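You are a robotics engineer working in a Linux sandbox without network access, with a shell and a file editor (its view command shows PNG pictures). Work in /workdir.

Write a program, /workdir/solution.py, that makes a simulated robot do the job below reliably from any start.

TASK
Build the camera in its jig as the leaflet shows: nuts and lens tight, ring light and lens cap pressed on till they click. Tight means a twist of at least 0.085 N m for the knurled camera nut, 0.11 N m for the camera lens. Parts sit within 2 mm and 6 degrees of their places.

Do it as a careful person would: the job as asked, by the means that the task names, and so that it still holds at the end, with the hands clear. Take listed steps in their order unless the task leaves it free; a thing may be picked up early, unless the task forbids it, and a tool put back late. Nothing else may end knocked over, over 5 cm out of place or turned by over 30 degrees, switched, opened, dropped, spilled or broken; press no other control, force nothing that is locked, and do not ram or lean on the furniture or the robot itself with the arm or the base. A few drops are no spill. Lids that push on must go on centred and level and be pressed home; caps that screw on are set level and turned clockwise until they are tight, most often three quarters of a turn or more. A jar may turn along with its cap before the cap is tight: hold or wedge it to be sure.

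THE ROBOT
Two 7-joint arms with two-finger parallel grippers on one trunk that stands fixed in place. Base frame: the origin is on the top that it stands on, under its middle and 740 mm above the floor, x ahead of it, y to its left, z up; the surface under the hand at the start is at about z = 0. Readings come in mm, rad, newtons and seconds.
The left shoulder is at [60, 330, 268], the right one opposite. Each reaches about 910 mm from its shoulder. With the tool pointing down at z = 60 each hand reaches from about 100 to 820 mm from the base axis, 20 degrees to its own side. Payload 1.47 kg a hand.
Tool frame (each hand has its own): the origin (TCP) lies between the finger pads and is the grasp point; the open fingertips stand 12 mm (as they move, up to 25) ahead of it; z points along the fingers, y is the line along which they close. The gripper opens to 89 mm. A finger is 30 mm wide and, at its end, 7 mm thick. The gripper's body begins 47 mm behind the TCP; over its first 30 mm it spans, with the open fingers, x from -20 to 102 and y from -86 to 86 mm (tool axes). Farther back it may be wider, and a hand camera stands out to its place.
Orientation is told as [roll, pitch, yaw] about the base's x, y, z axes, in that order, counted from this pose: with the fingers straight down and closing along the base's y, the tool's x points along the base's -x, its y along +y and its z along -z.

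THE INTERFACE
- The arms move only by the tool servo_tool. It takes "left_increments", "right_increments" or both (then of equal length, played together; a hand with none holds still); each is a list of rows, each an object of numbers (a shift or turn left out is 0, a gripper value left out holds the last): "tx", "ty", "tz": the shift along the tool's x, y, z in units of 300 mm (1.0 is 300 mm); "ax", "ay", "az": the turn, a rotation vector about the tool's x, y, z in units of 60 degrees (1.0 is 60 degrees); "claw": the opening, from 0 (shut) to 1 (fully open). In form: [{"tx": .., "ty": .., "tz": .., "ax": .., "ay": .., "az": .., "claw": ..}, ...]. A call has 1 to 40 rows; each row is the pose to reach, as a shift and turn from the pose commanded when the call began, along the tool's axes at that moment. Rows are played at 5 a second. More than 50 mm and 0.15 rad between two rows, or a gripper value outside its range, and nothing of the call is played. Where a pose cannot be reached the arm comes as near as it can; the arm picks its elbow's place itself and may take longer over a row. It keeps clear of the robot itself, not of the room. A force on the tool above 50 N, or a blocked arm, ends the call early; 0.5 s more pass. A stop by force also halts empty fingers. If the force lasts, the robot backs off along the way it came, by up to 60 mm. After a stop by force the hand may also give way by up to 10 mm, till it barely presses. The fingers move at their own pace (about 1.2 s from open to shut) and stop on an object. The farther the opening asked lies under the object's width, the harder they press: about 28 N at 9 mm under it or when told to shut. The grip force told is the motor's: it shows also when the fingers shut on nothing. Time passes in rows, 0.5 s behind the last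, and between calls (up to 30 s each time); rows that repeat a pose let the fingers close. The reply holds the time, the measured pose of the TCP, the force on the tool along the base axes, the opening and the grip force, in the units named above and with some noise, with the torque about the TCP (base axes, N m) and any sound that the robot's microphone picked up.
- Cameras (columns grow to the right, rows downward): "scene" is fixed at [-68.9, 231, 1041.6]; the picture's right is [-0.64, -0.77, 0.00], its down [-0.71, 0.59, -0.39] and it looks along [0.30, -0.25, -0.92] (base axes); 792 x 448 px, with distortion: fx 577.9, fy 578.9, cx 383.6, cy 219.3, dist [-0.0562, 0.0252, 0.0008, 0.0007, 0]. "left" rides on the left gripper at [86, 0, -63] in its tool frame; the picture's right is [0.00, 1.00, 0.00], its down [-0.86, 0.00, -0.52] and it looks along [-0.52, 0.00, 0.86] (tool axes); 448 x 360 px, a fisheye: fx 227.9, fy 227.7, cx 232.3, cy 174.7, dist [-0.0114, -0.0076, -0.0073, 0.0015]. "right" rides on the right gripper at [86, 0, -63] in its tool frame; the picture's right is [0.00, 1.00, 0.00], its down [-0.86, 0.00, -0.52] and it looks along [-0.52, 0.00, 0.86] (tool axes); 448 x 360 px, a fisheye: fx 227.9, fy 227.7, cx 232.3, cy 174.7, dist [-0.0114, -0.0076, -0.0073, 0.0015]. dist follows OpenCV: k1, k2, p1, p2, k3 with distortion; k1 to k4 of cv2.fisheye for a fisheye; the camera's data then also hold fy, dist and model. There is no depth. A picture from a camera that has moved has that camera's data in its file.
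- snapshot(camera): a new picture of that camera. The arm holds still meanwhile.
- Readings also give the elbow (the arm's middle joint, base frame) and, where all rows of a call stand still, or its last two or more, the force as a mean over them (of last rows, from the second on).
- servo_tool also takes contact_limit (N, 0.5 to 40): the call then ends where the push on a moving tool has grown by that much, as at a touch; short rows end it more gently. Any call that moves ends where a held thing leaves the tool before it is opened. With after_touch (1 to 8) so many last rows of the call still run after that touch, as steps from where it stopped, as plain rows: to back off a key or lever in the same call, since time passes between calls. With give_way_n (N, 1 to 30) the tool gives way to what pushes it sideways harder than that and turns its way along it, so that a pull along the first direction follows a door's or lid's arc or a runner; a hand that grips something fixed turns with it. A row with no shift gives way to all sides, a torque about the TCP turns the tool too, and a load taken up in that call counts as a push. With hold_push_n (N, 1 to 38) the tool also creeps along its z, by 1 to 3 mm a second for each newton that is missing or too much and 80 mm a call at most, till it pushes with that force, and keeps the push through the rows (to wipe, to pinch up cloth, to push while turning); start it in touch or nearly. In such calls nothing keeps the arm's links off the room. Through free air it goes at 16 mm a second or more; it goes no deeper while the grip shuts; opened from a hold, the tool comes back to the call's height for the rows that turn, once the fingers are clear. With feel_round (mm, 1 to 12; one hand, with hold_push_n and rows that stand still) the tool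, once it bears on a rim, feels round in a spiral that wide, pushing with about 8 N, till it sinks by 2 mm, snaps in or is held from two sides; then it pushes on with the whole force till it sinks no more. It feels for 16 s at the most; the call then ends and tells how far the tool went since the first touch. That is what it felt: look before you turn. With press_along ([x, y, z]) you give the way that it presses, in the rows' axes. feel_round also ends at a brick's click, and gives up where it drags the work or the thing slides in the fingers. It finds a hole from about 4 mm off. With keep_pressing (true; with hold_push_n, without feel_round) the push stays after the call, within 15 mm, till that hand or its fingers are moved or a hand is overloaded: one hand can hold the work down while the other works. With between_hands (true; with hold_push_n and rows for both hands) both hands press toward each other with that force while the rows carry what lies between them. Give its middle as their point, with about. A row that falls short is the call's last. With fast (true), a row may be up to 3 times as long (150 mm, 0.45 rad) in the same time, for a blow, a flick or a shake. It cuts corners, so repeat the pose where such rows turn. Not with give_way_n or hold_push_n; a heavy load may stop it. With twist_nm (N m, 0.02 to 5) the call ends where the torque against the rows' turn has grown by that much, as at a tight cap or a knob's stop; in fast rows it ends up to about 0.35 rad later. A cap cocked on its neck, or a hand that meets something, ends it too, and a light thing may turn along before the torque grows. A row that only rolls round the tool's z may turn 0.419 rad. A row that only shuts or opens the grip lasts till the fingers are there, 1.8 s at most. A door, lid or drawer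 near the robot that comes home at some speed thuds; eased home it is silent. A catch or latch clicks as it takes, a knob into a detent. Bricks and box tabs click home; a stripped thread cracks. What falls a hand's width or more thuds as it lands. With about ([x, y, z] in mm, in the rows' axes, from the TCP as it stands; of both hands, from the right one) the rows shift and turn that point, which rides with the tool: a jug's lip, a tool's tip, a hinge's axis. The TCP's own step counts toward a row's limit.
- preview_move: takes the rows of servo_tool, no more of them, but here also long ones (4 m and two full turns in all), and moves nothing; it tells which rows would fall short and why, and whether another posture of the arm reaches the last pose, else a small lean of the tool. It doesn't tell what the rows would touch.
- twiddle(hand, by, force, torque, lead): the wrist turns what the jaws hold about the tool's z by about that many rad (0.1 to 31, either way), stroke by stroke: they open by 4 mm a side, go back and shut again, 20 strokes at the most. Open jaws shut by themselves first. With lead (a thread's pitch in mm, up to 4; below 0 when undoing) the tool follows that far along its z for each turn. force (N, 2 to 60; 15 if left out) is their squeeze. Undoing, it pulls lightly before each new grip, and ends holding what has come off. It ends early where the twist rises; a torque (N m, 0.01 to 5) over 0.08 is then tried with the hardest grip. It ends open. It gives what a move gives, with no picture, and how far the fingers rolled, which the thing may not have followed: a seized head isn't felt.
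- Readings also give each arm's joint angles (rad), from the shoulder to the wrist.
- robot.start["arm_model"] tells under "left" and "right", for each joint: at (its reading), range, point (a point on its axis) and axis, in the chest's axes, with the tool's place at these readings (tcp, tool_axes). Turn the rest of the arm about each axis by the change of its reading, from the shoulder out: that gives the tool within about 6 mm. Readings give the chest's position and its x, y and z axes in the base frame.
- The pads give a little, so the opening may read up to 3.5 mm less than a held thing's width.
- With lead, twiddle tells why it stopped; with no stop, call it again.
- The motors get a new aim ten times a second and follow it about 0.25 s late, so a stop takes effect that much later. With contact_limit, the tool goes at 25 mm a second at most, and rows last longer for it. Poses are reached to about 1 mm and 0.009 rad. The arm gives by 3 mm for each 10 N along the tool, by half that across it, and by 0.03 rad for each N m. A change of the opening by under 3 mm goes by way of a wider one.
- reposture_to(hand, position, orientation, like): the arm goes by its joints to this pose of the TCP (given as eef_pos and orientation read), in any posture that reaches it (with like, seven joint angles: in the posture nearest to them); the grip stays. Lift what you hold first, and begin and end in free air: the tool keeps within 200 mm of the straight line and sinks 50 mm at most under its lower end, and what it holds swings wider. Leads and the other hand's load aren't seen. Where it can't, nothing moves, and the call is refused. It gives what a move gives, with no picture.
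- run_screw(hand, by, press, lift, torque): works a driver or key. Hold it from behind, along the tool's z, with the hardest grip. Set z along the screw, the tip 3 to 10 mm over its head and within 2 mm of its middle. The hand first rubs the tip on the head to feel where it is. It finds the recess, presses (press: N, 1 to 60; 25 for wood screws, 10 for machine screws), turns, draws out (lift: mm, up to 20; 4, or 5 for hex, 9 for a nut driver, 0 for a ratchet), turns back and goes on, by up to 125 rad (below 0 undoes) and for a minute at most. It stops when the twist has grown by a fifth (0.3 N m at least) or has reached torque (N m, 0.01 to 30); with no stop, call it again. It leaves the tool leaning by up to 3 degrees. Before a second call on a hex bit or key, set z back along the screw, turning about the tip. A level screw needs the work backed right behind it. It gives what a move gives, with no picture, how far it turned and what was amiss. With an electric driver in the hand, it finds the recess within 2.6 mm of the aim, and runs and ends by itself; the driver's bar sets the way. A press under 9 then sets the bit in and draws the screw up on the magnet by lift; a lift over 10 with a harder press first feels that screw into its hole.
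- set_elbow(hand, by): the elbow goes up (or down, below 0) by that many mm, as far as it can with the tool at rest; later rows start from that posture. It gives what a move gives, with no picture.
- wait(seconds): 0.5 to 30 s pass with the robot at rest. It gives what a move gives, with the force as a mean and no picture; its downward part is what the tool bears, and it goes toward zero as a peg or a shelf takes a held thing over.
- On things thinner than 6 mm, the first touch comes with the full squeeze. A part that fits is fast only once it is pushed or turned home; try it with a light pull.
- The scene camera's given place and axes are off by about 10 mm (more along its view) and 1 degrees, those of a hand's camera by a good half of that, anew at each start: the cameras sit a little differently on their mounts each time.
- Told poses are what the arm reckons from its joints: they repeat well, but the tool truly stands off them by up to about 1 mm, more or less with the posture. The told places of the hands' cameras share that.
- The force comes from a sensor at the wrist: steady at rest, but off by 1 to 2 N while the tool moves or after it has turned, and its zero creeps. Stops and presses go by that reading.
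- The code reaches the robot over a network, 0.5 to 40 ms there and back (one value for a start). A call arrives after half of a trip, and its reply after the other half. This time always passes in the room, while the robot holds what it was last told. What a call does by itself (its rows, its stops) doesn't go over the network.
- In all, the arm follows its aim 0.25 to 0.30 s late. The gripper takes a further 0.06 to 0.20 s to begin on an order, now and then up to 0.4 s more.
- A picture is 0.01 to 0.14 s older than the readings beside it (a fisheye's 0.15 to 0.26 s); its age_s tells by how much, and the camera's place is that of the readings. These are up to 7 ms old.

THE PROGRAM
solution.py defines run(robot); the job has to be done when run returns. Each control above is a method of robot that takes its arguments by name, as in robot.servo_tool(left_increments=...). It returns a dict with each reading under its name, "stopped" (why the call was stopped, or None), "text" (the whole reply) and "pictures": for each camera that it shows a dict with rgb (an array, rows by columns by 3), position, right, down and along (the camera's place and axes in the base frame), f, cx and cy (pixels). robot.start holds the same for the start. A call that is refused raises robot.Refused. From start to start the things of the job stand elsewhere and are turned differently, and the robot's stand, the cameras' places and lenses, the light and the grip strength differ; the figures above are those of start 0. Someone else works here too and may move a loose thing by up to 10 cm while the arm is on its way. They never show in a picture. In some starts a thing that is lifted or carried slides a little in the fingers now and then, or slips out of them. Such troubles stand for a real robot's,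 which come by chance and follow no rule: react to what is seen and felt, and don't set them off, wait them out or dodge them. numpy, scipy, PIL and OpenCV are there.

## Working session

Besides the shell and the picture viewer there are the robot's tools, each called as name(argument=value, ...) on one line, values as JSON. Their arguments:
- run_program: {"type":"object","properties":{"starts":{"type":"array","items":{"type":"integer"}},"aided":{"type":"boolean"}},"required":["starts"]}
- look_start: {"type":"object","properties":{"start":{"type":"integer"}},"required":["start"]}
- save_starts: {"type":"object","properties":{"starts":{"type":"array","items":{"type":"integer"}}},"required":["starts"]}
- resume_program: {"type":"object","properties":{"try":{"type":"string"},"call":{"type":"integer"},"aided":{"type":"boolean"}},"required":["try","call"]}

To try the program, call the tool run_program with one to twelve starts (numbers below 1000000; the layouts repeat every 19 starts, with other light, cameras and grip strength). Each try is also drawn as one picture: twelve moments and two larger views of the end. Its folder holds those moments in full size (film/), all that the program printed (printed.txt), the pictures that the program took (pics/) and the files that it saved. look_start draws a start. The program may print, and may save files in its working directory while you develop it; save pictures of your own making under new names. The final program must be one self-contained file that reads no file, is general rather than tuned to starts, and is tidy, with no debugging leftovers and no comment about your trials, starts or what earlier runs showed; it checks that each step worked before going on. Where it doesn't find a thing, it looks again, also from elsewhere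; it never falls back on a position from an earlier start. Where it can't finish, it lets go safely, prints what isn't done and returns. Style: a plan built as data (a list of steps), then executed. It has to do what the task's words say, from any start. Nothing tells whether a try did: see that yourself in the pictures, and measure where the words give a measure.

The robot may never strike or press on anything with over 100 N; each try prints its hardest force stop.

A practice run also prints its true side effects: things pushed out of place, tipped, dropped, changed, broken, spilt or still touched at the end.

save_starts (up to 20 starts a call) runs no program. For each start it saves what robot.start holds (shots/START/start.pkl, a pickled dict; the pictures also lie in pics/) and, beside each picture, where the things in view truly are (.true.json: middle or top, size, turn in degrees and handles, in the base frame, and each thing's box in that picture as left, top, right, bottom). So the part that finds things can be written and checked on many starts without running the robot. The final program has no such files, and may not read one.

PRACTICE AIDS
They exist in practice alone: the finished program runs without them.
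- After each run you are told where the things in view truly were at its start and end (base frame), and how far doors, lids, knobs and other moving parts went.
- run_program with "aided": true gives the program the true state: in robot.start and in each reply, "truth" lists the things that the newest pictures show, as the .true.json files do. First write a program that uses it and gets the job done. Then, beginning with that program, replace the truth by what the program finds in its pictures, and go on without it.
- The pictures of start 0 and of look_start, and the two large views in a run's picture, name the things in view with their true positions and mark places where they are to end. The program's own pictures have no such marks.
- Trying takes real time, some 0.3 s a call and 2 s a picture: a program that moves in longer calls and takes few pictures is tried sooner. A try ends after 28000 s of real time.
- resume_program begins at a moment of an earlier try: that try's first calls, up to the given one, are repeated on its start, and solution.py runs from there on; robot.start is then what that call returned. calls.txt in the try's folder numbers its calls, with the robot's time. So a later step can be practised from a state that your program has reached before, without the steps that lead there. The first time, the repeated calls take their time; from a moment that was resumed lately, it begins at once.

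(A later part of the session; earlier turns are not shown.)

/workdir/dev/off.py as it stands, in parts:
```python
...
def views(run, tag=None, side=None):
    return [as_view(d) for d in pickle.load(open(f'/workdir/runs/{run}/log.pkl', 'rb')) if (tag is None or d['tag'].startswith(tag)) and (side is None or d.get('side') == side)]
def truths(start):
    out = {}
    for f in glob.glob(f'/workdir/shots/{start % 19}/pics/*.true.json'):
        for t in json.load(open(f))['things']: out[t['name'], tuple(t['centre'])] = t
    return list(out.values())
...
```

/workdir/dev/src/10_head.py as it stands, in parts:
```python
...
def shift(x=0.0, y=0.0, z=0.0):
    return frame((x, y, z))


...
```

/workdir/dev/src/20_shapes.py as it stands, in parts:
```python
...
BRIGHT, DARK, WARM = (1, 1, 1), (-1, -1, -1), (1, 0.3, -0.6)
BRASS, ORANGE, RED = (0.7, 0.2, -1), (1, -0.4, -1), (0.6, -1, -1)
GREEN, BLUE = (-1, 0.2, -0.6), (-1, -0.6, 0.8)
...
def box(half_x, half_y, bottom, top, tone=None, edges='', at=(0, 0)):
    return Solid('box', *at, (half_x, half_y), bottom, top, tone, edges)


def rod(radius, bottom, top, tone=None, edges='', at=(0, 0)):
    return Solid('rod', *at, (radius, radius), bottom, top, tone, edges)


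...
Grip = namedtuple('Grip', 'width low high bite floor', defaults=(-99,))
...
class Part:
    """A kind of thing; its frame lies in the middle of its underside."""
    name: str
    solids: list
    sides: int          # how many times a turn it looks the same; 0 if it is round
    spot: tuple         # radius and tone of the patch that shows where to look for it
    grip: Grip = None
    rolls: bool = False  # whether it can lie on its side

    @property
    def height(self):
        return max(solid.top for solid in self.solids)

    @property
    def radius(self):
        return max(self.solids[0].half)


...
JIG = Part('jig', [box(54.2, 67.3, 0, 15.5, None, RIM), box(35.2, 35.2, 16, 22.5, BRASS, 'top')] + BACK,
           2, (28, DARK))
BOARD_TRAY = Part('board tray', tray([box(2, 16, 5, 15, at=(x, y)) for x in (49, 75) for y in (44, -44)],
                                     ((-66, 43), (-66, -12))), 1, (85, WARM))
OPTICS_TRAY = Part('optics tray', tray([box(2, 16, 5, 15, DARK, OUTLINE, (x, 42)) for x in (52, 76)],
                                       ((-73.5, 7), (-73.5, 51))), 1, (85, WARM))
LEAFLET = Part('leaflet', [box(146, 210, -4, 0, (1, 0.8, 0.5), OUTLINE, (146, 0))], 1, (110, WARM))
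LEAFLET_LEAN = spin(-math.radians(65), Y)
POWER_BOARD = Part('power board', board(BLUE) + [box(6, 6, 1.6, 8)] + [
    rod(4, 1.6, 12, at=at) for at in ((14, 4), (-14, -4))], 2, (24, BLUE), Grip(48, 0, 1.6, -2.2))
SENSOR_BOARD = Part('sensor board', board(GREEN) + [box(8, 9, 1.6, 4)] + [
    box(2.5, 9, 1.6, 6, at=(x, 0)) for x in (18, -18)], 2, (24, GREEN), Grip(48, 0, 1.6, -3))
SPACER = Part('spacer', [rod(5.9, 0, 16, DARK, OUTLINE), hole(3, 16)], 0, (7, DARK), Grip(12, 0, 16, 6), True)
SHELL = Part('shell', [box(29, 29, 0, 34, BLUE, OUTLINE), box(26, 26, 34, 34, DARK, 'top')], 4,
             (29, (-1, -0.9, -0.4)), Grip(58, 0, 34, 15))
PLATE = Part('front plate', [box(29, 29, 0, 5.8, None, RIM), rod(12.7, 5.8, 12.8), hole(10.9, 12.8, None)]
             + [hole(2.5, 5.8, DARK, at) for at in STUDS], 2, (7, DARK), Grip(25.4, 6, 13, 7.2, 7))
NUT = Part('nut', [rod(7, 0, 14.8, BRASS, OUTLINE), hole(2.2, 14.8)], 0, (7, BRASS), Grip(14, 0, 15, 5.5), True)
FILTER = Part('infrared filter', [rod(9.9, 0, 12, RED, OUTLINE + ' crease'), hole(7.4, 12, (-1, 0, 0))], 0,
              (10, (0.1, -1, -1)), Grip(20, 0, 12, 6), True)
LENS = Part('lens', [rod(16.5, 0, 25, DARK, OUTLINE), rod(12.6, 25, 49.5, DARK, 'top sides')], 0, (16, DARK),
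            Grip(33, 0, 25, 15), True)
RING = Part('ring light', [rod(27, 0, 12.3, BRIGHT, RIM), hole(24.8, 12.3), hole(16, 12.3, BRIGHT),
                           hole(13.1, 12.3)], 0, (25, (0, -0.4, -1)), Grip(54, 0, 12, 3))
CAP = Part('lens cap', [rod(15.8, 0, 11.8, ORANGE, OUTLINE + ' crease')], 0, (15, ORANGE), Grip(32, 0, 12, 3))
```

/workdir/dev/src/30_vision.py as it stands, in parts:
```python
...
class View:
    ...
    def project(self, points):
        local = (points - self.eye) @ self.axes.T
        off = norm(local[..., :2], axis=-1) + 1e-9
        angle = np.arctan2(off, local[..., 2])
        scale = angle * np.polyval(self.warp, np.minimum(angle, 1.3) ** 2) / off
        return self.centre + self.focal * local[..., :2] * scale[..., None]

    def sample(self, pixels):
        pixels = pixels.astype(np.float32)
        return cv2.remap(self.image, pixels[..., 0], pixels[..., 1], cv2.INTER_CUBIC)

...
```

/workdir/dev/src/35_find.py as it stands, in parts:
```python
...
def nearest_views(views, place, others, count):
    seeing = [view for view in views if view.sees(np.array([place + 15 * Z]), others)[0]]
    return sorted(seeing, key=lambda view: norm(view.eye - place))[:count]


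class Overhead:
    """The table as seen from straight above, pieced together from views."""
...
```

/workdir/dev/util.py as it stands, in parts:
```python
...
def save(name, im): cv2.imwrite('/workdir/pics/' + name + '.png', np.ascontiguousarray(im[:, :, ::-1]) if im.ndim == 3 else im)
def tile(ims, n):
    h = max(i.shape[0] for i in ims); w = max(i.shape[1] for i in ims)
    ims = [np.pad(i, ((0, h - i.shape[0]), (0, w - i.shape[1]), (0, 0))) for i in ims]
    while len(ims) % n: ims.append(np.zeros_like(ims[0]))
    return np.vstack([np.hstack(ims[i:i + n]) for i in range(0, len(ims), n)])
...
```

```bash
cd /workdir/dev; cat src/40_hand.py src/50_calib.py; cat off.py t3.py t4.py dbg.py exp10.py res0.py
```

```text
# ---------------------------------------------------------------- the arms

OPEN = 88.9


class Link:
    """The robot, with the newest readings that it gave."""

    def __init__(self, robot):
        self.robot, self.readings = robot, robot.start

    def call(self, control, **arguments):
        try:
            reply = getattr(self.robot, control)(**arguments)
        except self.robot.Refused as refusal:
            raise Setback(f'{control} was refused: {refusal}') from refusal
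        if 'left_eef_pos' in reply:
            self.readings = reply
        return reply


class Hand:
    def __init__(self, link, side):
        self.link, self.side = link, side
        self.sign = 1 if side == 'left' else -1
        self.arm = link.robot.start['arm_model'][side]
        self.shoulder = np.array(link.readings['chest position']) + self.arm['point'][0]
        self.aim = self.pose     # the pose last commanded, which rows count from
        self.mount = np.zeros(6)
        self.jig = None          # the jig's pose as this arm measures it

    def reading(self, name):
        return np.array(self.link.readings[f'{self.side}_{name}'], float)

    @property
    def pose(self):
        pose = frame(self.reading('eef_pos'))
        pose[:3, :3] = Rotation.from_euler('xyz', self.reading('orientation')).as_matrix()
        return pose @ DOWN

    @property
    def gap(self):
        return float(self.reading('finger_gap'))

    def rows(self, poses, gap=None):
        rows = []
        for pose in poses:
            step = inv(self.aim) @ pose
            values = [*(step[:3, 3] / 300), *(turn_of(step) / math.radians(60))]
            row = dict(zip(('tx', 'ty', 'tz', 'ax', 'ay', 'az'), map(float, values)))
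            if gap is not None:
                row['claw'] = float(np.clip(gap / OPEN, 0, 1))
            rows.append(row)
        return {f'{self.side}_increments': rows}

    def play(self, poses, gap=None, **options):
        """Goes through the poses; gives the reply of the last call, which tells if it was stopped."""
        for first in range(0, len(poses), 40):
            batch = poses[first:first + 40]
            reply = self.link.call('servo_tool', **self.rows(batch, gap), **options)
            if 'out of reach' in reply['text']:
                self.aim = self.pose
                raise Setback(f'the {self.side} arm fell short' + ' '.join(l for l in reply['text'].split(chr(10)) if 'reach' in l))
            if reply['stopped']:
                self.aim = self.pose
                break
            self.aim = self.pose if 'hold_push_n' in options else batch[-1]
        return reply

    def follow(self, poses, gap=None):
        """Goes through the poses in free air."""
        reply = self.play([*poses, poses[-1]], gap)
        error = inv(self.aim) @ self.pose
        if norm(error[:3, 3]) > 2.5 or norm(turn_of(error)) > 0.02:
            self.aim = self.pose
        if reply['stopped']:
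            raise Setback(f'the {self.side} arm was stopped: {reply["stopped"]}')

    def move(self, pose, step=30.0, gap=None):
        self.follow(between(self.aim, pose, step, 0.13), gap)

    def settle(self, pose, within=0.25):
        """Nudges the tool till it reads the pose, the joints' play notwithstanding."""
        for _ in range(8):
            now = self.pose
            move, turn = pose[:3, 3] - now[:3, 3], turn_of(pose @ inv(now))
            if norm(move * [1, 1, 0.4]) < within and norm(turn) < 0.006:
                break
            aim = frame(turn=0.6 * turn) @ self.aim
            aim[:3, 3] = self.aim[:3, 3] + 0.7 * move
            self.move(aim)

    def set_gap(self, gap):
        self.play([self.aim] * 3, gap)

    def look(self):
        picture = self.link.call('snapshot', camera=self.side)['pictures'][self.side]
        return View(picture, self.pose, self.gap, self.mount)

    def polar(self, pose):
        """A pose as the arm's joints see it: bearing and distance from the shoulder, height, wrist winding, lean."""
        upright = pose @ DOWN
        yaw = heading(upright)
        x, y, _ = pose[:3, 3] - self.shoulder
        bearing = math.atan2(y, x)
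        return np.array([bearing, math.hypot(x, y), pose[2, 3], (yaw - bearing) % (2 * math.pi),
                         *turn_of(upright @ spin(-yaw))[:2]])

    def from_polar(self, values):
        bearing, distance, height, winding, *tilt = values
        place = self.shoulder[:2] + distance * np.array([math.cos(bearing), math.sin(bearing)])
        return frame((*place, height), (*tilt, 0)) @ spin(bearing + winding) @ DOWN

    def arc(self, start, end, step=35.0):
        """Poses on a sweep round the shoulder that keeps the wrist within its range."""
        first, last = self.polar(start), self.polar(end)
        change = last - first
        length = norm(change[:3] * [max(first[1], last[1]), 1, 1])
        turn = abs(change[0] + change[3]) + norm(change[4:])
        count = max(1, math.ceil(max(length / step, turn / 0.135)))
        return [self.from_polar(first + change * k / count) for k in range(1, count + 1)]


# ---------------------------------------------------------------- calibrating on the jig

def upright(position, yaw):
    """The tool's pose with the fingers straight down."""
    return frame(position) @ spin(yaw) @ DOWN


def calibration_poses(hand, jig):
    """Poses over the jig that differ enough to tell the camera's seat from the jig's place."""
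    over = jig[:3, 3] + 108 * Z
    bearing = hand.polar(upright(over, 0))[0]
    poses = []
    for quarter in (1, 2, 3):
        centred = upright(over, bearing + hand.sign * quarter * math.pi / 2)
        poses += [centred, centred @ shift(x=-55)]
        if quarter == 2:
            poses += [frame(over) @ spin(tilt, centred[:3, 0]) @ frame(-over) @ centred @ shift(-15, 40 * tilt, -20)
                      for tilt in (0.35, -0.35)]
    return poses


def calibrate(views, jig):
    """The camera's mount and the jig's pose, from views of the bare jig."""
    mount, places = np.zeros(6), []
    for view in views:
        view.remount(mount)
        found, _ = search([view], JIG, [jig], (27, 27, 12), 3.0)
        found, _ = search([view], JIG, [found @ spin(a) for a in (-0.04, 0, 0.04)], (3, 3, 5), 1.0)
        places.append(found[:3, 3])
    # Each view finds the jig off its true place by the camera's shift, turned with the tool.
    terms = np.vstack([np.c_[np.eye(3), -view.tool[:3, :3]] for view in views] + [10 * np.eye(6)[2]])
    seen, weights = np.r_[np.ravel(places), 0], np.ones(len(terms))
    for _ in range(6):
        answer = np.linalg.lstsq(terms * weights[:, None], seen * weights, rcond=None)[0]
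        weights = 1 / np.sqrt(1 + ((terms @ answer - seen) / 1.5) ** 2)
    for view in views:
        view.remount(np.r_[answer[3:], 0, 0, 0])
    jig = frame(answer[:3]) @ spin(heading(jig))
    jig, match = align(views, JIG, jig, [3, 3, 1, 1e-4, 1e-4, 0.05, 3, 3, 3, 0.02, 0.02, 0.02], (6, 4, 3, 2, 2, 2))
    return views[0].mount, jig, match


import pickle, json, time, sys, glob
import numpy as np
exec(''.join(open(f).read() for f in sorted(glob.glob('/workdir/dev/src/*.py'))))
from util import save, tile, up
np.set_printoptions(precision=2, suppress=True, linewidth=200)
def p6(T): return np.r_[T[:3, 3], np.degrees(turn_of(T))]
def as_view(d):
    v = View(dict(rgb=d['rgb'], cx=d['centre'][0], cy=d['centre'][1], f=d['focal'][0], fy=d['focal'][1], dist=d['warp'][3::-1]), d['tool'], d['gap'], d['mount'])
    v.info = d
    return v
def views(run, tag=None, side=None):
    return [as_view(d) for d in pickle.load(open(f'/workdir/runs/{run}/log.pkl', 'rb')) if (tag is None or d['tag'].startswith(tag)) and (side is None or d.get('side') == side)]
def truths(start):
    out = {}
    for f in glob.glob(f'/workdir/shots/{start % 19}/pics/*.true.json'):
        for t in json.load(open(f))['things']: out[t['name'], tuple(t['centre'])] = t
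    return list(out.values())
def draw(v, things, s=2):
    im = up(v.image.clip(0, 255).astype(np.uint8), s)
    for solids, pose in things:
        for p in shown_edges(v, solids, pose)[2]: im[int(np.clip((p[1] + .5) * s, 0, im.shape[0] - 1)), int(np.clip((p[0] + .5) * s, 0, im.shape[1] - 1))] = (255, 0, 255)
    return im
def mosaic(V, z=5, res=1.5):
    x, y = np.meshgrid(np.arange(700, -100, -res), np.arange(650, -650, -res), indexing='ij')
    P = np.stack([x, y, 0 * x + z], -1); L = []
    for v in V:
        im = v.sample(v.project(P)); seen = v.sees(P[::4, ::4].reshape(-1, 3)).reshape(P[::4, ::4].shape[:2])
        seen = cv2.resize(seen.astype(np.uint8), P.shape[1::-1]) > 0
        d = norm(P - v.eye, axis=-1); d[~seen] = 1e9; L.append((im, d))
    k = np.argmin([d for _, d in L], 0)
    return np.take_along_axis(np.array([im for im, _ in L]), k[None, ..., None], 0)[0].clip(0, 255).astype(np.uint8), sum((d < 520).astype(int) for _, d in L)
exec(open('/workdir/dev/off.py').read())
NAMES = {JIG:'camera jig', LEAFLET:'camera leaflet', OPTICS_TRAY:'camera optics tray', BOARD_TRAY:'camera board tray', SHELL:'camera shell', POWER_BOARD:'power board', SENSOR_BOARD:'sensor board', RING:'ring light', CAP:'lens cap', LENS:'camera lens', FILTER:'infrared filter', NUT:'knurled camera nut', PLATE:'front plate', SPACER:'board spacer'}
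ROBOT = [([rod(66,0,12), rod(50,0,400)], shift(60,y)) for y in (330,-330)] + [([rod(48,0,45), rod(16,0,1000), box(35,22,45,100,at=(25,0))], np.eye(4))]
for run in sys.argv[1:]:
    s = int(run.split('start')[1]); V = views(run, 'survey'); T = truths(s)
    t0 = time.time(); O = Overhead(V, ROBOT); print('==', s, round(time.time() - t0, 1))
    for part, name in NAMES.items():
        t0 = time.time()
        tr = [t for t in T if t['name'] == name]
        if part is JIG and not tr: tr = [t for t in T if t['name'] == 'camera back']
        P = O.spots(*part.spot, lambda p: True); out = []
        for k, p in enumerate(P[:6]):
            vs = nearest_views(V, p, ROBOT, 4 if part.grip else 6)
            if not vs: continue
            pose, m = locate(vs, part, p, ROBOT)
            c = apply(pose, part.height / 2 * Z) + (96 * X if part is LEAFLET else 0)
            d = min([norm(c[:2] - t['centre'][:2]) for t in tr] or [99])
            out.append(f'{m:.2f}' + ('L' if lean(pose) > 1 else '') + (f'*({d:.1f},z{pose[2,3]:.0f},t{math.degrees(lean(pose)):.0f})' if d < 15 else ''))
        print(f'{part.name:16s}{time.time() - t0:4.1f}s', ' '.join(out))
exec(open('/workdir/dev/off.py').read())
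ROBOT = [([rod(66,0,12), rod(50,0,400)], shift(60,y)) for y in (330,-330)] + [([rod(48,0,45), rod(16,0,1000), box(35,22,45,100,at=(25,0))], np.eye(4))]
SP = {'camera back':(0,20),'camera shell':(0,27),'power board':(0,21),'sensor board':(14,22),'ring light':(17,24),'lens cap':(0,12),'camera lens':(0,13),'infrared filter':(6,10),'knurled camera nut':(0,5.5),'front plate':(0,5.5),'board spacer':(0,4.5),'camera board tray':(30,70)}
res = {}; crops=[]
for s in (1,3,13,14):
    V = views(f'022_start{s}', 'survey'); T = truths(s)
    for v in V: v.image = v.image / np.median(v.image[20:230:3, 90:360:3].reshape(-1,3), 0) * 128
    O = Overhead(V, ROBOT)
    row=[]
    for t in sorted(T, key=lambda t:t['name']):
        if t['name'] in SP:
            d = norm(O.places[..., :2] - t['centre'][:2], axis=-1); a, b = SP[t['name']]
            c = O.colour[(d >= a) & (d <= b)].mean(0) / 128
            res.setdefault(t['name'], []).append(c)
    crops.append(O.colour[50:400][::-1, ::-1].clip(0,255).astype(np.uint8))
for k, v in res.items(): print(f'{k:20s}', ' '.join('(%.2f %.2f %.2f)' % tuple(c) for c in v))
save('a', tile(crops, 2))
# ---- dev helpers
import pickle, time
np.set_printoptions(precision=2, suppress=True, linewidth=200)
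LOG = []
def keep(tag, view, **kw):
    LOG.append(dict(tag=tag, rgb=view.image.astype(np.uint8), centre=view.centre, focal=view.focal, warp=view.warp, tool=view.tool, gap=view.gap, mount=view.mount, **kw))
    return view
def dump(): pickle.dump(LOG, open('log.pkl', 'wb'))
def extra(rep): return ' | '.join(l for l in rep['text'].split('\n') if not l.startswith(('t:', 'left_', 'right_', 'chest ', 'left joints', 'right joints')))
def p6(T): return np.r_[T[:3, 3], np.degrees(turn_of(T))]
def say(h, tag, rep=None):
    print(f'[{h.link.readings["t"]:.0f}] {tag}: tcp', h.pose[:3, 3], 'tip %.1f' % (h.pose[2, 3] - fingertip(h.gap)), 'F', h.reading('force'), 'M', h.reading('wrist_torque'), 'gap', h.gap, h.reading('grasp_force'), extra(rep) if rep else '')
def run(robot):
    link = Link(robot); L, R = Hand(link, 'left'), Hand(link, 'right')
    jig = truth_pose(robot, 'camera back') @ shift(0, 0, -16)
    def go(h, p): h.follow(h.arc(h.aim, p))
    def parked(h): return h.from_polar([h.sign * 0.9, 400, 320, math.pi, 0, 0])
    try:
        go(L, parked(L))
        for h in (R, L):
            V = []
            for b, r in ((0.9, 280), (0.3, 280), (-0.4, 280), (-1.0, 280), (-1.1, 450), (-0.7, 450), (-0.3, 450), (0.15, 450), (0.6, 450)):
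                try: go(h, h.from_polar([h.sign * b, r, 300, math.pi, 0, 0]))
                except Setback as e: print(h.side, b, r, e)
                V.append(h.look())
            C = []
            for i, p in enumerate(calibration_poses(h, jig)):
                if i == 0: travel(h, p, 300)
                else: h.follow(h.arc(h.aim, p))
                C.append(h.look())
            h.mount, h.jig, m = calibrate(C, jig)
            print(h.side, h.mount[:3], np.degrees(h.mount[3:]), p6(inv(jig) @ h.jig), round(m, 2))
            for v in V: v.remount(h.mount); keep('survey', v, side=h.side)
            for v in C: keep('calib', v, side=h.side, pose=h.jig)
            travel(h, parked(h), 300)
        link.call('snapshot', camera='scene')
    finally: dump()


# ---- resumed on start 0
def resumed(robot):
    robot.start.setdefault('arm_model', {s: {'point': [[60.0, y, 0.0]]} for s, y in (('left', 330.0), ('right', -330.0))})
    link = Link(robot); L, R = Hand(link, 'left'), Hand(link, 'right')
    R.mount = np.array([7.6795, -6.2122, -2.2243, 6.05e-05, -0.0090836, -0.0039954]); R.jig = frame((354.83, 80.917, -1.118), (0, 0, 0.00038))
    L.mount = np.array([-2.3662, 0.8955, 7.8374, 0.0055546, 0.002184, -0.0052]); L.jig = frame((355.192, 79.984, -0.36), (0, 0, 0.00051))
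    return link, L, R
def tp(x, y, z, yaw): return shift(x, y, z) @ spin(math.radians(yaw + 90))
def preview(h, poses):
    k = max(1, math.ceil(len(poses) / 40))
    return h.link.call('preview_move', **h.rows(poses[k - 1::k][:39] + [poses[-1]]))['text']
def path(h, pose, z=170):
    a = h.aim.copy(); a[2, 3] = max(z, a[2, 3]); b = pose.copy(); b[2, 3] = max(z, b[2, 3])
    return between(h.aim, a, 30, .13) + h.arc(a, b) + between(b, pose, 30, .13)
```

```bash
cd /workdir/dev; cat exp_common.py util.py; cat exp8.py; cat exp9.py; head -c 3500 ../all_truth.txt
```

```text
def truth_pose(robot, name, i=0):
    t = [t for t in robot.start['truth'] if t['name'] == name][i]
    return shift(t['centre'][0], t['centre'][1], t['foot_top_z'][0]) @ spin(math.radians(t['yaw'] + 90))
def travel(h, pose, z=200):
    a = h.aim.copy(); a[2, 3] = max(z, a[2, 3]); b = pose.copy(); b[2, 3] = max(z, b[2, 3])
    h.follow(between(h.aim, a, 30, .13) + h.arc(a, b) + between(b, pose, 30, .13))
def park(h): travel(h, h.from_polar([h.sign * 0.9, 400, 280, math.pi, 0, 0]))
def calib(h, jig):
    V = []
    for i, p in enumerate(calibration_poses(h, jig)):
        if i == 0: travel(h, p)
        else: h.follow(h.arc(h.aim, p))
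        V.append(h.look())
    t = time.time(); h.mount, h.jig, m = calibrate(V, jig)
    for v in V: keep('calib', v, pose=h.jig, side=h.side)
    print('calib', h.side, h.mount[:3], np.degrees(h.mount[3:]), p6(h.jig), m, round(time.time() - t, 1), repr(h.mount.tolist()), repr(h.jig.tolist()))
def grip_frame(part, pose, spin_angle, bite, width=None):
    return pose @ spin(spin_angle) @ shift(z=bite + fingertip(width or part.width)) @ DOWN
def pick(h, part, pose, yaw, bite=None, width=None, squeeze=0.0, back=-50):
    bite = part.bite[0] if bite is None else bite; width = width or part.width
    if not part.sides: pose = frame(pose[:3, 3]) @ spin(yaw); ang = 0
    else: ang = round((yaw - heading(pose)) / (math.pi / 2)) * math.pi / 2
    g = grip_frame(part, pose, ang, bite, width)
    hover = g @ shift(z=-(part.height - bite + 8))
    top = upright(hover[:3, 3] + 25 * Z, heading(hover @ DOWN)) @ shift(x=back)
    travel(h, top); V = [h.look()]; h.move(shift(z=25) @ hover); h.move(hover); V.append(h.look())
    tilt = 0.15 if part is PLATE else 0.003
    if part is PLATE: pose, s = search(V, part.solids, [pose @ frame(turn=(a, b, 0)) for a in (-.12, 0, .12) for b in (-.12, 0, .12)], (3, 3, 8), 1.0)
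    else: pose, s = search(V, part.solids, [pose], (4, 4, 0), 1.0)
    pose, m = align(V, part.solids, pose, [2, 2, 1.0 if part is not PLATE else 3, tilt, tilt, .05 if part.sides else 1e-4], (3, 2, 2))
    for v in V: keep('pre ' + part.name, v, pose=pose, part=part.name)
    print(part.name, 'at', p6(pose), round(s, 2), round(m, 2))
    g = grip_frame(part, pose, ang, bite, width)
    h.move(g @ shift(z=-(part.height - bite + 3)), gap=width + 10); h.set_gap(width + 10)
    h.move(g, 10); h.settle(g, 0.35)
    held = inv(h.pose) @ pose
    h.set_gap(squeeze); say(h, 'gripped')
    held[1, 3] = 0
    h.move(shift(z=30) @ h.aim, 12)
    return held
def inhand(h, part, held, tag='held'):
    v = h.look()
    pose, m = align([v], part.solids, h.pose @ held, [1, 1, 1, .03, .03, .03 if part.sides else 1e-4], (4, 3, 2, 2))
    keep(tag + ' ' + part.name, v, pose=pose, part=part.name)
    print('  in hand change', p6(inv(held) @ inv(h.pose) @ pose), round(m, 2))
    return inv(h.pose) @ pose
def lower(h, dz, limit=3, step=2.0):
    rep = h.play(between(h.aim, shift(z=-dz) @ h.aim, step, .1) + [shift(z=-dz) @ h.aim], contact_limit=limit)
    return rep
def put(h, part, held, seat, entry, use_seen=False, limit=3):
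    """seat: part pose when home; entry: height of its underside where it first meets something"""
    over = shift(z=entry + 1.5 - seat[2, 3]) @ seat
    travel(h, shift(z=8) @ over @ inv(held), 200)
    seen = inhand(h, part, held, 'over')
    if use_seen: held = seen
    h.move(over @ inv(held), 5); h.settle(over @ inv(held))
    say(h, 'hover'); print('  part error', p6(inv(over) @ h.pose @ held))
    rep = lower(h, entry + 1.5 - seat[2, 3] + 1.5, limit)
    say(h, 'lowered', rep); print('  part vs seat', p6(inv(seat) @ h.pose @ held))
    return held
def let_go(h, part, seat, width=None):
    h.set_gap((width or part.width) + 8); say(h, 'opened')
    h.move(shift(z=35) @ h.aim, 15); h.set_gap(OPEN)
    v = h.look(); pose, m = align([v], part.solids, seat, [1, 1, 1, .03, .03, .03 if part.sides else 1e-4], (4, 3, 2, 2))
    keep('placed ' + part.name, v, pose=pose, part=part.name); print('  placed vs seat', p6(inv(seat) @ pose), round(m, 2))
def show_truth(link, *names):
    for t in link.readings.get('truth', []):
        if t['name'] in names: print('   truth', t['name'], t['centre'], t['yaw'], t['tilt'], t['foot_top_z'])
import json, glob, cv2, numpy as np
def load(path):
    d = json.load(open(path[:-4] + '.json'))
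    d['rgb'] = cv2.imread(path)[:, :, ::-1].copy()
    for k in ('position', 'right', 'down', 'along', 'dist'): d[k] = np.array(d[k], float)
    return d
def proj(pic, P):
    P = np.asarray(P, float) - pic['position']
    x, y, z = P @ pic['right'], P @ pic['down'], P @ pic['along']
    k = pic['dist']
    if pic['model'] == 'fisheye':
        r = np.hypot(x, y) + 1e-9; t = np.arctan2(r, z); t2 = t * t
        s = t * (1 + t2 * (k[0] + t2 * (k[1] + t2 * (k[2] + t2 * k[3])))) / r
        return np.stack([pic['cx'] + pic['f'] * x * s, pic['cy'] + pic['fy'] * y * s], -1)
    x, y = x / z, y / z; r2 = x * x + y * y; s = 1 + r2 * (k[0] + r2 * (k[1] + r2 * k[4]))
    return np.stack([pic['cx'] + pic['f'] * (x * s + 2 * k[2] * x * y + k[3] * (r2 + 2 * x * x)), pic['cy'] + pic['fy'] * (y * s + k[2] * (r2 + 2 * y * y) + 2 * k[3] * x * y)], -1)
def plane(pic, o, u, v, w, h, res):
    a, b = np.meshgrid((np.arange(int(w / res)) + .5) * res - w / 2, (np.arange(int(h / res)) + .5) * res - h / 2)
    uv = proj(pic, np.asarray(o, float) + a[..., None] * np.asarray(u, float) + b[..., None] * np.asarray(v, float)).astype(np.float32)
    return cv2.remap(pic['rgb'], uv[..., 0], uv[..., 1], cv2.INTER_CUBIC)
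def save(name, im): cv2.imwrite('/workdir/pics/' + name + '.png', np.ascontiguousarray(im[:, :, ::-1]) if im.ndim == 3 else im)
def tile(ims, n):
    h = max(i.shape[0] for i in ims); w = max(i.shape[1] for i in ims)
    ims = [np.pad(i, ((0, h - i.shape[0]), (0, w - i.shape[1]), (0, 0))) for i in ims]
    while len(ims) % n: ims.append(np.zeros_like(ims[0]))
    return np.vstack([np.hstack(ims[i:i + n]) for i in range(0, len(ims), n)])
def up(im, s): return cv2.resize(im, None, fx=s, fy=s, interpolation=cv2.INTER_CUBIC)
def run(robot):
    link, L, R = resumed(robot)
    try:
        h = R
        yaw = min([math.radians(a) for a in (-45, 135)], key=lambda a: abs(h.polar(upright(h.jig[:3, 3], a))[3] - math.pi))
        for part, xy, z, y0 in ((RING, (203, -65), 93, math.pi + 1.0), (CAP, (453, 65), 108, math.pi + 1.2)):
            held = pick(h, part, tp(*xy, 0, 0), y0, back=-30)
            inhand(h, part, held)
            seat = h.jig @ shift(0, 0, z) @ spin(yaw)
            put(h, part, held, seat, 119, limit=3); show_truth(link, part.name)
            for k in range(10):
                rep = h.play([shift(z=-0.7) @ h.aim] * 4)
                print('%.1f' % (inv(seat) @ h.pose @ held)[2, 3], h.reading('force'), [t['foot_top_z'] for t in link.readings['truth'] if t['name'] == part.name], extra(rep))
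                if h.reading('force')[2] > 25: break
            let_go(h, part, seat); h.move(shift(z=0.1) @ h.aim); show_truth(link, part.name)
    finally: dump()
def run(robot):
    link, L, R = resumed(robot)
    h = R
    for k in range(16):
        rep = h.play([shift(z=-0.8) @ h.aim] * 4)
        print(h.pose[:3, 3], h.reading('force'), [t['foot_top_z'] for t in link.readings['truth'] if t['name'] == CAP.name], extra(rep))
        if h.reading('force')[2] > 25: break
--- 0
board spacer         [263, 153, 8] -112 0 [0, 16] slr 
board spacer         [443, 153, 8] 68 0 [0, 16] slr 
camera back          [355, 80, 47] -90 0 [16, 78] slr 
camera board tray    [355, 285, 8] -90 0 [0, 15] slr 
camera jig           [355, 80, 11] -90 0 [0, 22] slr 
camera lens          [124, -180, 25] -4 0 [0, 50] slr 
camera optics tray   [365, -136, 8] -92 0 [0, 15] slr 
camera shell         [200, 292, 17] 155 0 [0, 34] slr 
front plate          [509, -200, 11] -110 8 [0, 23] slr 
infrared filter      [251, 8, 6] -23 0 [0, 12] slr 
knurled camera nut   [148, 53, 8] -35 0 [0, 15] slr 
knurled camera nut   [235, 52, 8] -19 0 [0, 15] slr 
lens cap             [453, 65, 6] -8 0 [0, 12] slr 
power board          [417, 329, 21] -90 0 [15, 27] slr 
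ring light           [203, -65, 6] 6 0 [0, 12] slr 
sensor board         [417, 241, 18] -90 0 [15, 21] slr 
--- 1
board spacer         [51, 226, 8] 96 0 [0, 16] slr 
board spacer         [256, 372, 8] 113 0 [0, 16] slr 
camera back          [305, 30, 47] -90 0 [16, 78] slr 
camera board tray    [315, 236, 8] -92 0 [0, 15] slr 
camera leaflet       [578, 51, 133] -89 0 [0, 265] slr 
camera lens          [228, -117, 30] -7 0 [5, 55] slr 
camera optics tray   [305, -175, 8] -90 0 [0, 15] slr 
camera shell         [303, 237, 22] -92 0 [5, 39] slr 
front plate          [299, 155, 15] 156 5 [5, 25] slr 
infrared filter      [321, -316, 6] -52 0 [0, 12] slr 
knurled camera nut   [386, -74, 8] 99 0 [0, 15] slr 
knurled camera nut   [407, -4, 8] 4 0 [0, 15] slr 
lens cap             [314, -120, 11] -133 0 [5, 17] slr 
power board          [379, 278, 21] -92 0 [15, 27] slr 
ring light           [372, -221, 11] -97 0 [5, 17] slr 
sensor board         [376, 190, 18] -92 0 [15, 21] slr 
--- 2
board spacer         [271, 72, 8] 104 0 [0, 16] slr 
board spacer         [327, 212, 13] 73 0 [5, 21] slr 
camera back          [355, 80, 47] -90 0 [16, 78] slr 
camera board tray    [355, 285, 8] -90 0 [0, 15] slr 
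camera leaflet       [634, 155, 133] -90 0 [0, 265] slr 
camera lens          [247, 5, 25] -115 0 [0, 50] slr 
camera optics tray   [355, -125, 8] -90 0 [0, 15] slr 
camera shell         [192, 316, 17] -68 0 [0, 34] slr 
front plate          [378, -66, 18] -116 10 [5, 32] slr 
infrared filter      [440, -280, 6] 19 0 [0, 12] slr 
knurled camera nut   [197, -87, 8] -50 0 [0, 15] slr 
knurled camera nut   [470, 158, 8] 142 0 [0, 15] slr 
lens cap             [69, -146, 6] 176 0 [0, 12] slr 
power board          [417, 329, 21] -90 0 [15, 27] slr 
ring light           [196, 108, 6] 18 0 [0, 12] slr 
sensor board         [417, 241, 18] -90 0 [15, 21] slr 
--- 3
board spacer         [368, 317, 8] 106 0 [0, 16] slr 
board spacer         [379, -47, 8] -36 0 [0, 16] slr 
camera back          [255, -20, 47] -90 0 [16, 78] slr 
camera board tray    [255, 185, 8] -90 0 [0, 15] slr 
camera leaflet       [520, 31, 133] -90 0 [0, 265] slr 
camera lens          [121, -183, 25] 91 0 [0, 50] slr 
camera optics tray   [255, -225, 8] -90 0 [0, 15] slr 
camera shell         [243, 185, 22] -90 0 [5, 39] slr 
front plate          [171, -319, 15] -176 17 [0, 30] slr 
infrared filter      [218, -196, 11] -13 0 [5, 17] slr 
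knurled camera nut   [42, -253, 8] 13 0 [0, 15] slr 
knurled camera nut   [76, -32, 8] -13 0 [0, 15] slr 
lens cap             [235, -394, 6] 125 0 [0, 12] slr 
power board          [317, 229, 21] -90 0 [15, 27] slr 
ring light           [360, -398, 6] -38 0 [0, 12] slr 
sensor board         [317, 141, 18
```

View /workdir/start0/pics/000_scene.png

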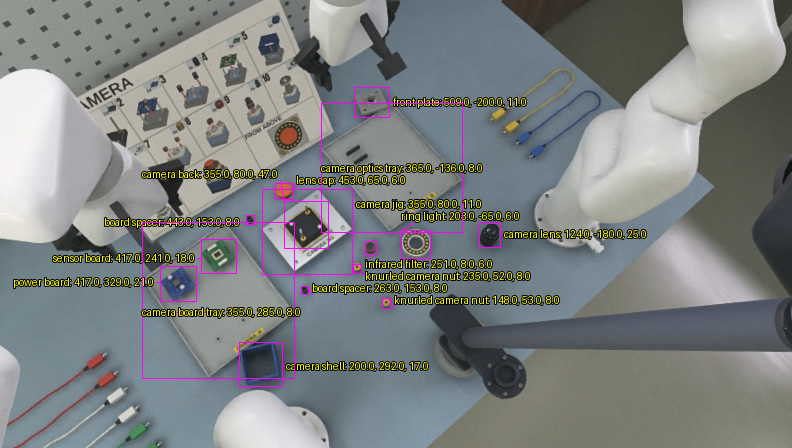

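```bash
cd /workdir/dev; awk '/^---/{s=$2} /\[/{ n=split($0,a,"]"); split(a[2],b," "); if (b[2]+0>0) print s, $0}' ../all_truth.txt; cat > t5.py <<'EOF'
exec(open('/workdir/dev/off.py').read())
for s in (1,3,13,14):
    V = views(f'022_start{s}', 'survey')
    print(s, ' '.join('%d/%d/%d' % tuple(np.median(v.image[20:230:3, 90:360:3].reshape(-1,3), 0)) for v in V))
V = views('022_start14', 'survey')
save('a', tile([v.image.astype(np.uint8) for v in V[:9]], 3))
EOF
python3 t5.py
```

```text
0 front plate          [509, -200, 11] -110 8 [0, 23] slr 
1 front plate          [299, 155, 15] 156 5 [5, 25] slr 
2 front plate          [378, -66, 18] -116 10 [5, 32] slr 
3 front plate          [171, -319, 15] -176 17 [0, 30] slr 
5 front plate          [494, -323, 11] 64 10 [0, 23] slr 
8 front plate          [192, -53, 11] 176 9 [0, 22] slr 
8 red plug             [340, 469, 7] -180 90 [0, 13] slr 
9 front plate          [309, -346, 12] 38 7 [0, 23] slr 
11 front plate          [305, -205, 15] 58 5 [5, 25] slr 
12 front plate          [318, -148, 14] -178 6 [5, 24] slr 
13 board spacer         [395, 70, 6] -176 90 [-2, 13] slr 
1 135/147/155 133/145/154 114/124/130 133/145/150 113/123/128 132/142/147 126/137/144 116/127/135 124/136/144 141/164/177 119/138/148 119/137/146 122/142/155 120/138/149 114/130/138 129/145/155 117/135/145 125/146/157
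3 124/136/142 124/136/143 132/144/148 140/152/155 124/133/133 142/153/156 147/159/164 111/122/128 128/141/148 110/125/130 114/128/134 115/128/132 112/125/130 115/127/130 122/133/138 119/128/129 104/116/118 113/127/132
13 120/130/135 117/126/131 132/142/145 111/121/124 117/127/130 130/139/140 126/135/137 121/131/136 122/133/139 135/152/157 141/158/164 134/150/154 133/150/158 128/145/152 134/149/154 132/148/155 145/163/171 136/154/161
14 122/125/120 122/124/117 126/127/119 112/115/108 112/114/106 117/119/110 126/124/115 110/111/105 125/128/123 128/140/140 125/139/142 121/133/135 117/130/133 117/130/132 126/139/140 119/131/133 123/137/139 120/126/120
```

View /workdir/pics/a.png

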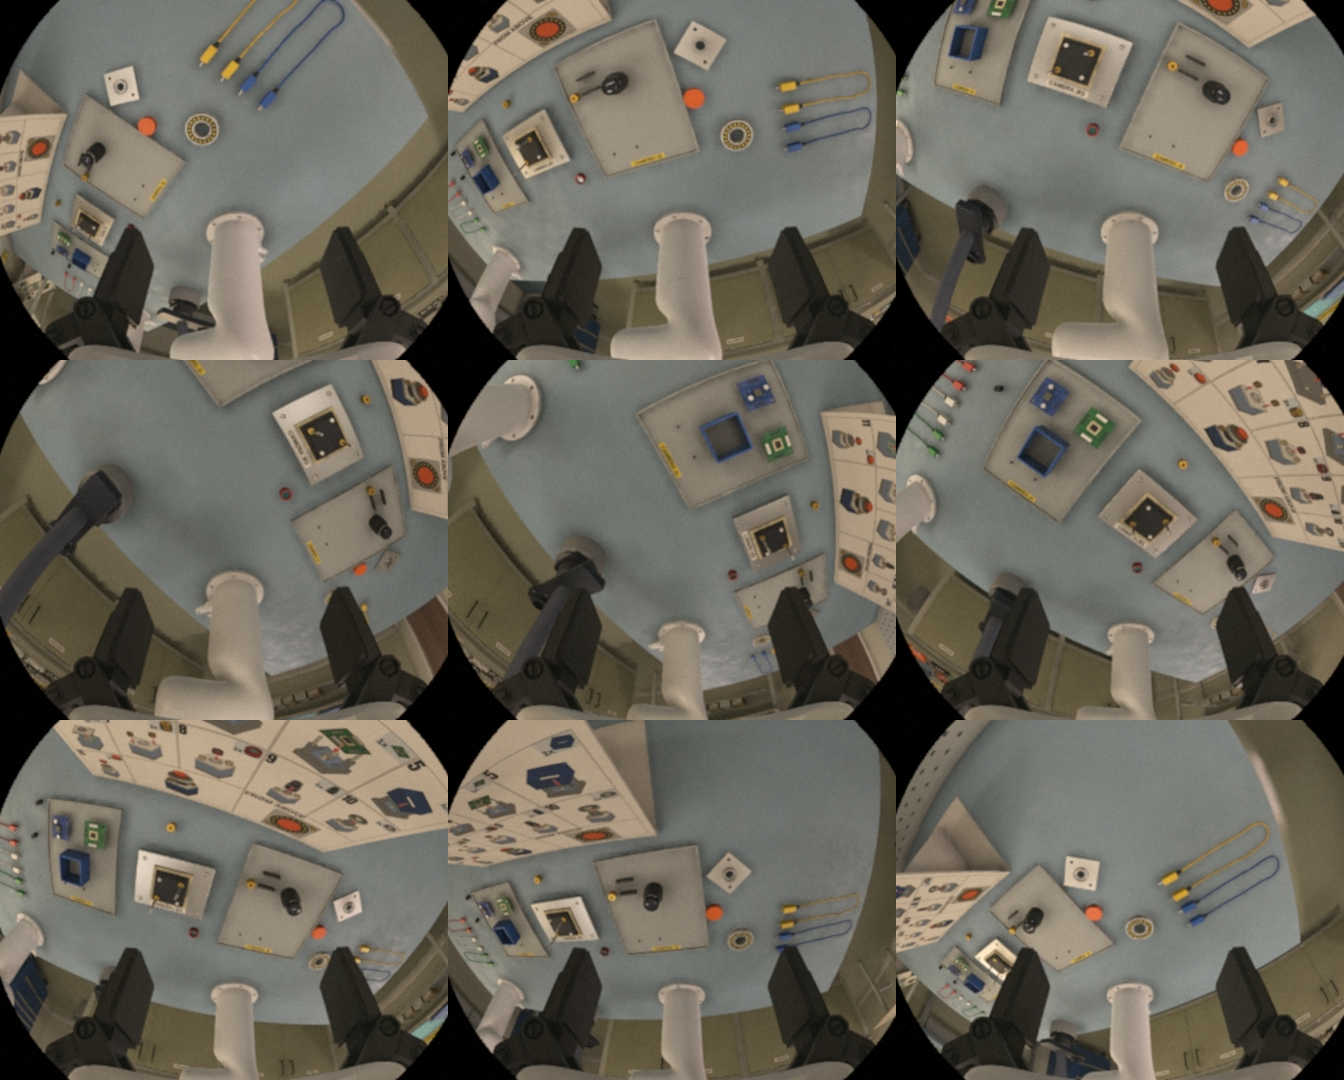

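```bash
cd /workdir/dev; python3 - <<'EOF'
import re
s = open('src/20_shapes.py').read()
s = s.replace("""    spot: tuple         # radius and tone of the patch that shows where to look for it
""", """    patch: tuple = None  # inner and outer radius of a ring on it, and that ring's colour against the table's
""")
rep = {
 "2, (28, DARK))": "2, (0, 22, (0.46, 0.42, 0.40)))",
 "((-66, 43), (-66, -12))), 1, (85, WARM))": "((-66, 43), (-66, -12))), 1, TRAY_PATCH)",
 "((-73.5, 7), (-73.5, 51))), 1, (85, WARM))": "((-73.5, 7), (-73.5, 51))), 1, TRAY_PATCH)",
 "1, (110, WARM))": "1)",
 "(24, BLUE)": "(0, 21, (0.56, 0.60, 0.80))", "(24, GREEN)": "(14, 22, (0.72, 0.86, 0.66))",
 "(7, DARK), Grip(12": "(0, 4.5, (0.40, 0.38, 0.37)), Grip(12", "(29, (-1, -0.9, -0.4))": "(0, 27, (0.48, 0.49, 0.55))",
 "(7, DARK), Grip(25.4": "(15, 26, (1.3, 1.2, 1.1)), Grip(25.4", "(7, BRASS)": "(0, 5.5, (1.3, 0.98, 0.48))",
 "(10, (0.1, -1, -1))": "(6, 10, (0.85, 0.55, 0.52))", "(16, DARK)": "(0, 13, (0.35, 0.33, 0.31))",
 "(25, (0, -0.4, -1))": "(17, 24, (1.02, 0.86, 0.59))", "(15, ORANGE)": "(0, 12, (1.72, 0.79, 0.44))",
 "BOARD_TRAY = Part": "TRAY_PATCH = (50, 88, (1.13, 1.05, 0.99))\nBOARD_TRAY = Part",
}
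for a, b in rep.items():
    assert a in s, a
    s = s.replace(a, b)
open('src/20_shapes.py', 'w').write(s)
EOF
cat > t6.py <<'EOF'
exec(open('/workdir/dev/off.py').read())
ROBOT = [([rod(66,0,12), rod(50,0,400)], shift(60,y)) for y in (330,-330)] + [([rod(48,0,45), rod(16,0,1000), box(35,22,45,100,at=(25,0))], np.eye(4))]
ims=[]
for s in (1,3,13,14):
    V = views(f'022_start{s}', 'survey'); T = truths(s)
    for v in V: v.image = v.image / np.median(v.image[20:230:3, 90:360:3].reshape(-1,3), 0) * 128
    O = Overhead(V, ROBOT); row=[]
    t = [t for t in T if t['name']=='front plate'][0]
    d = norm(O.places[..., :2] - t['centre'][:2], axis=-1)
    print(s, [np.round(O.colour[(d >= a) & (d <= b)].mean(0) / 128,2) for a,b in ((0,5),(6,11),(15,26))])
    c = np.array(t['centre'], float)
    for v in nearest_views(V, c, ROBOT, 6):
        x, y = np.meshgrid(np.arange(50,-50,-.5), np.arange(50,-50,-.5), indexing='ij')
        row.append(v.sample(v.project(np.stack([x,y,0*x],-1)+c)).clip(0,255).astype(np.uint8))
    ims += row + [0*row[0]]*(6-len(row))
save('a', tile(ims, 6))
EOF
python3 t6.py
```

```text
1 [array([0.57, 0.52, 0.49]), array([1.14, 1.02, 0.94]), array([1.52, 1.36, 1.25])]
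3 [array([0.82, 0.74, 0.7 ]), array([1.08, 0.97, 0.92]), array([1.61, 1.45, 1.4 ])]
13 [array([0.53, 0.5 , 0.48]), array([1.08, 0.97, 0.9 ]), array([1.47, 1.32, 1.21])]
14 [array([0.53, 0.49, 0.46]), array([1.12, 1.01, 0.94]), array([1.5 , 1.34, 1.25])]
```

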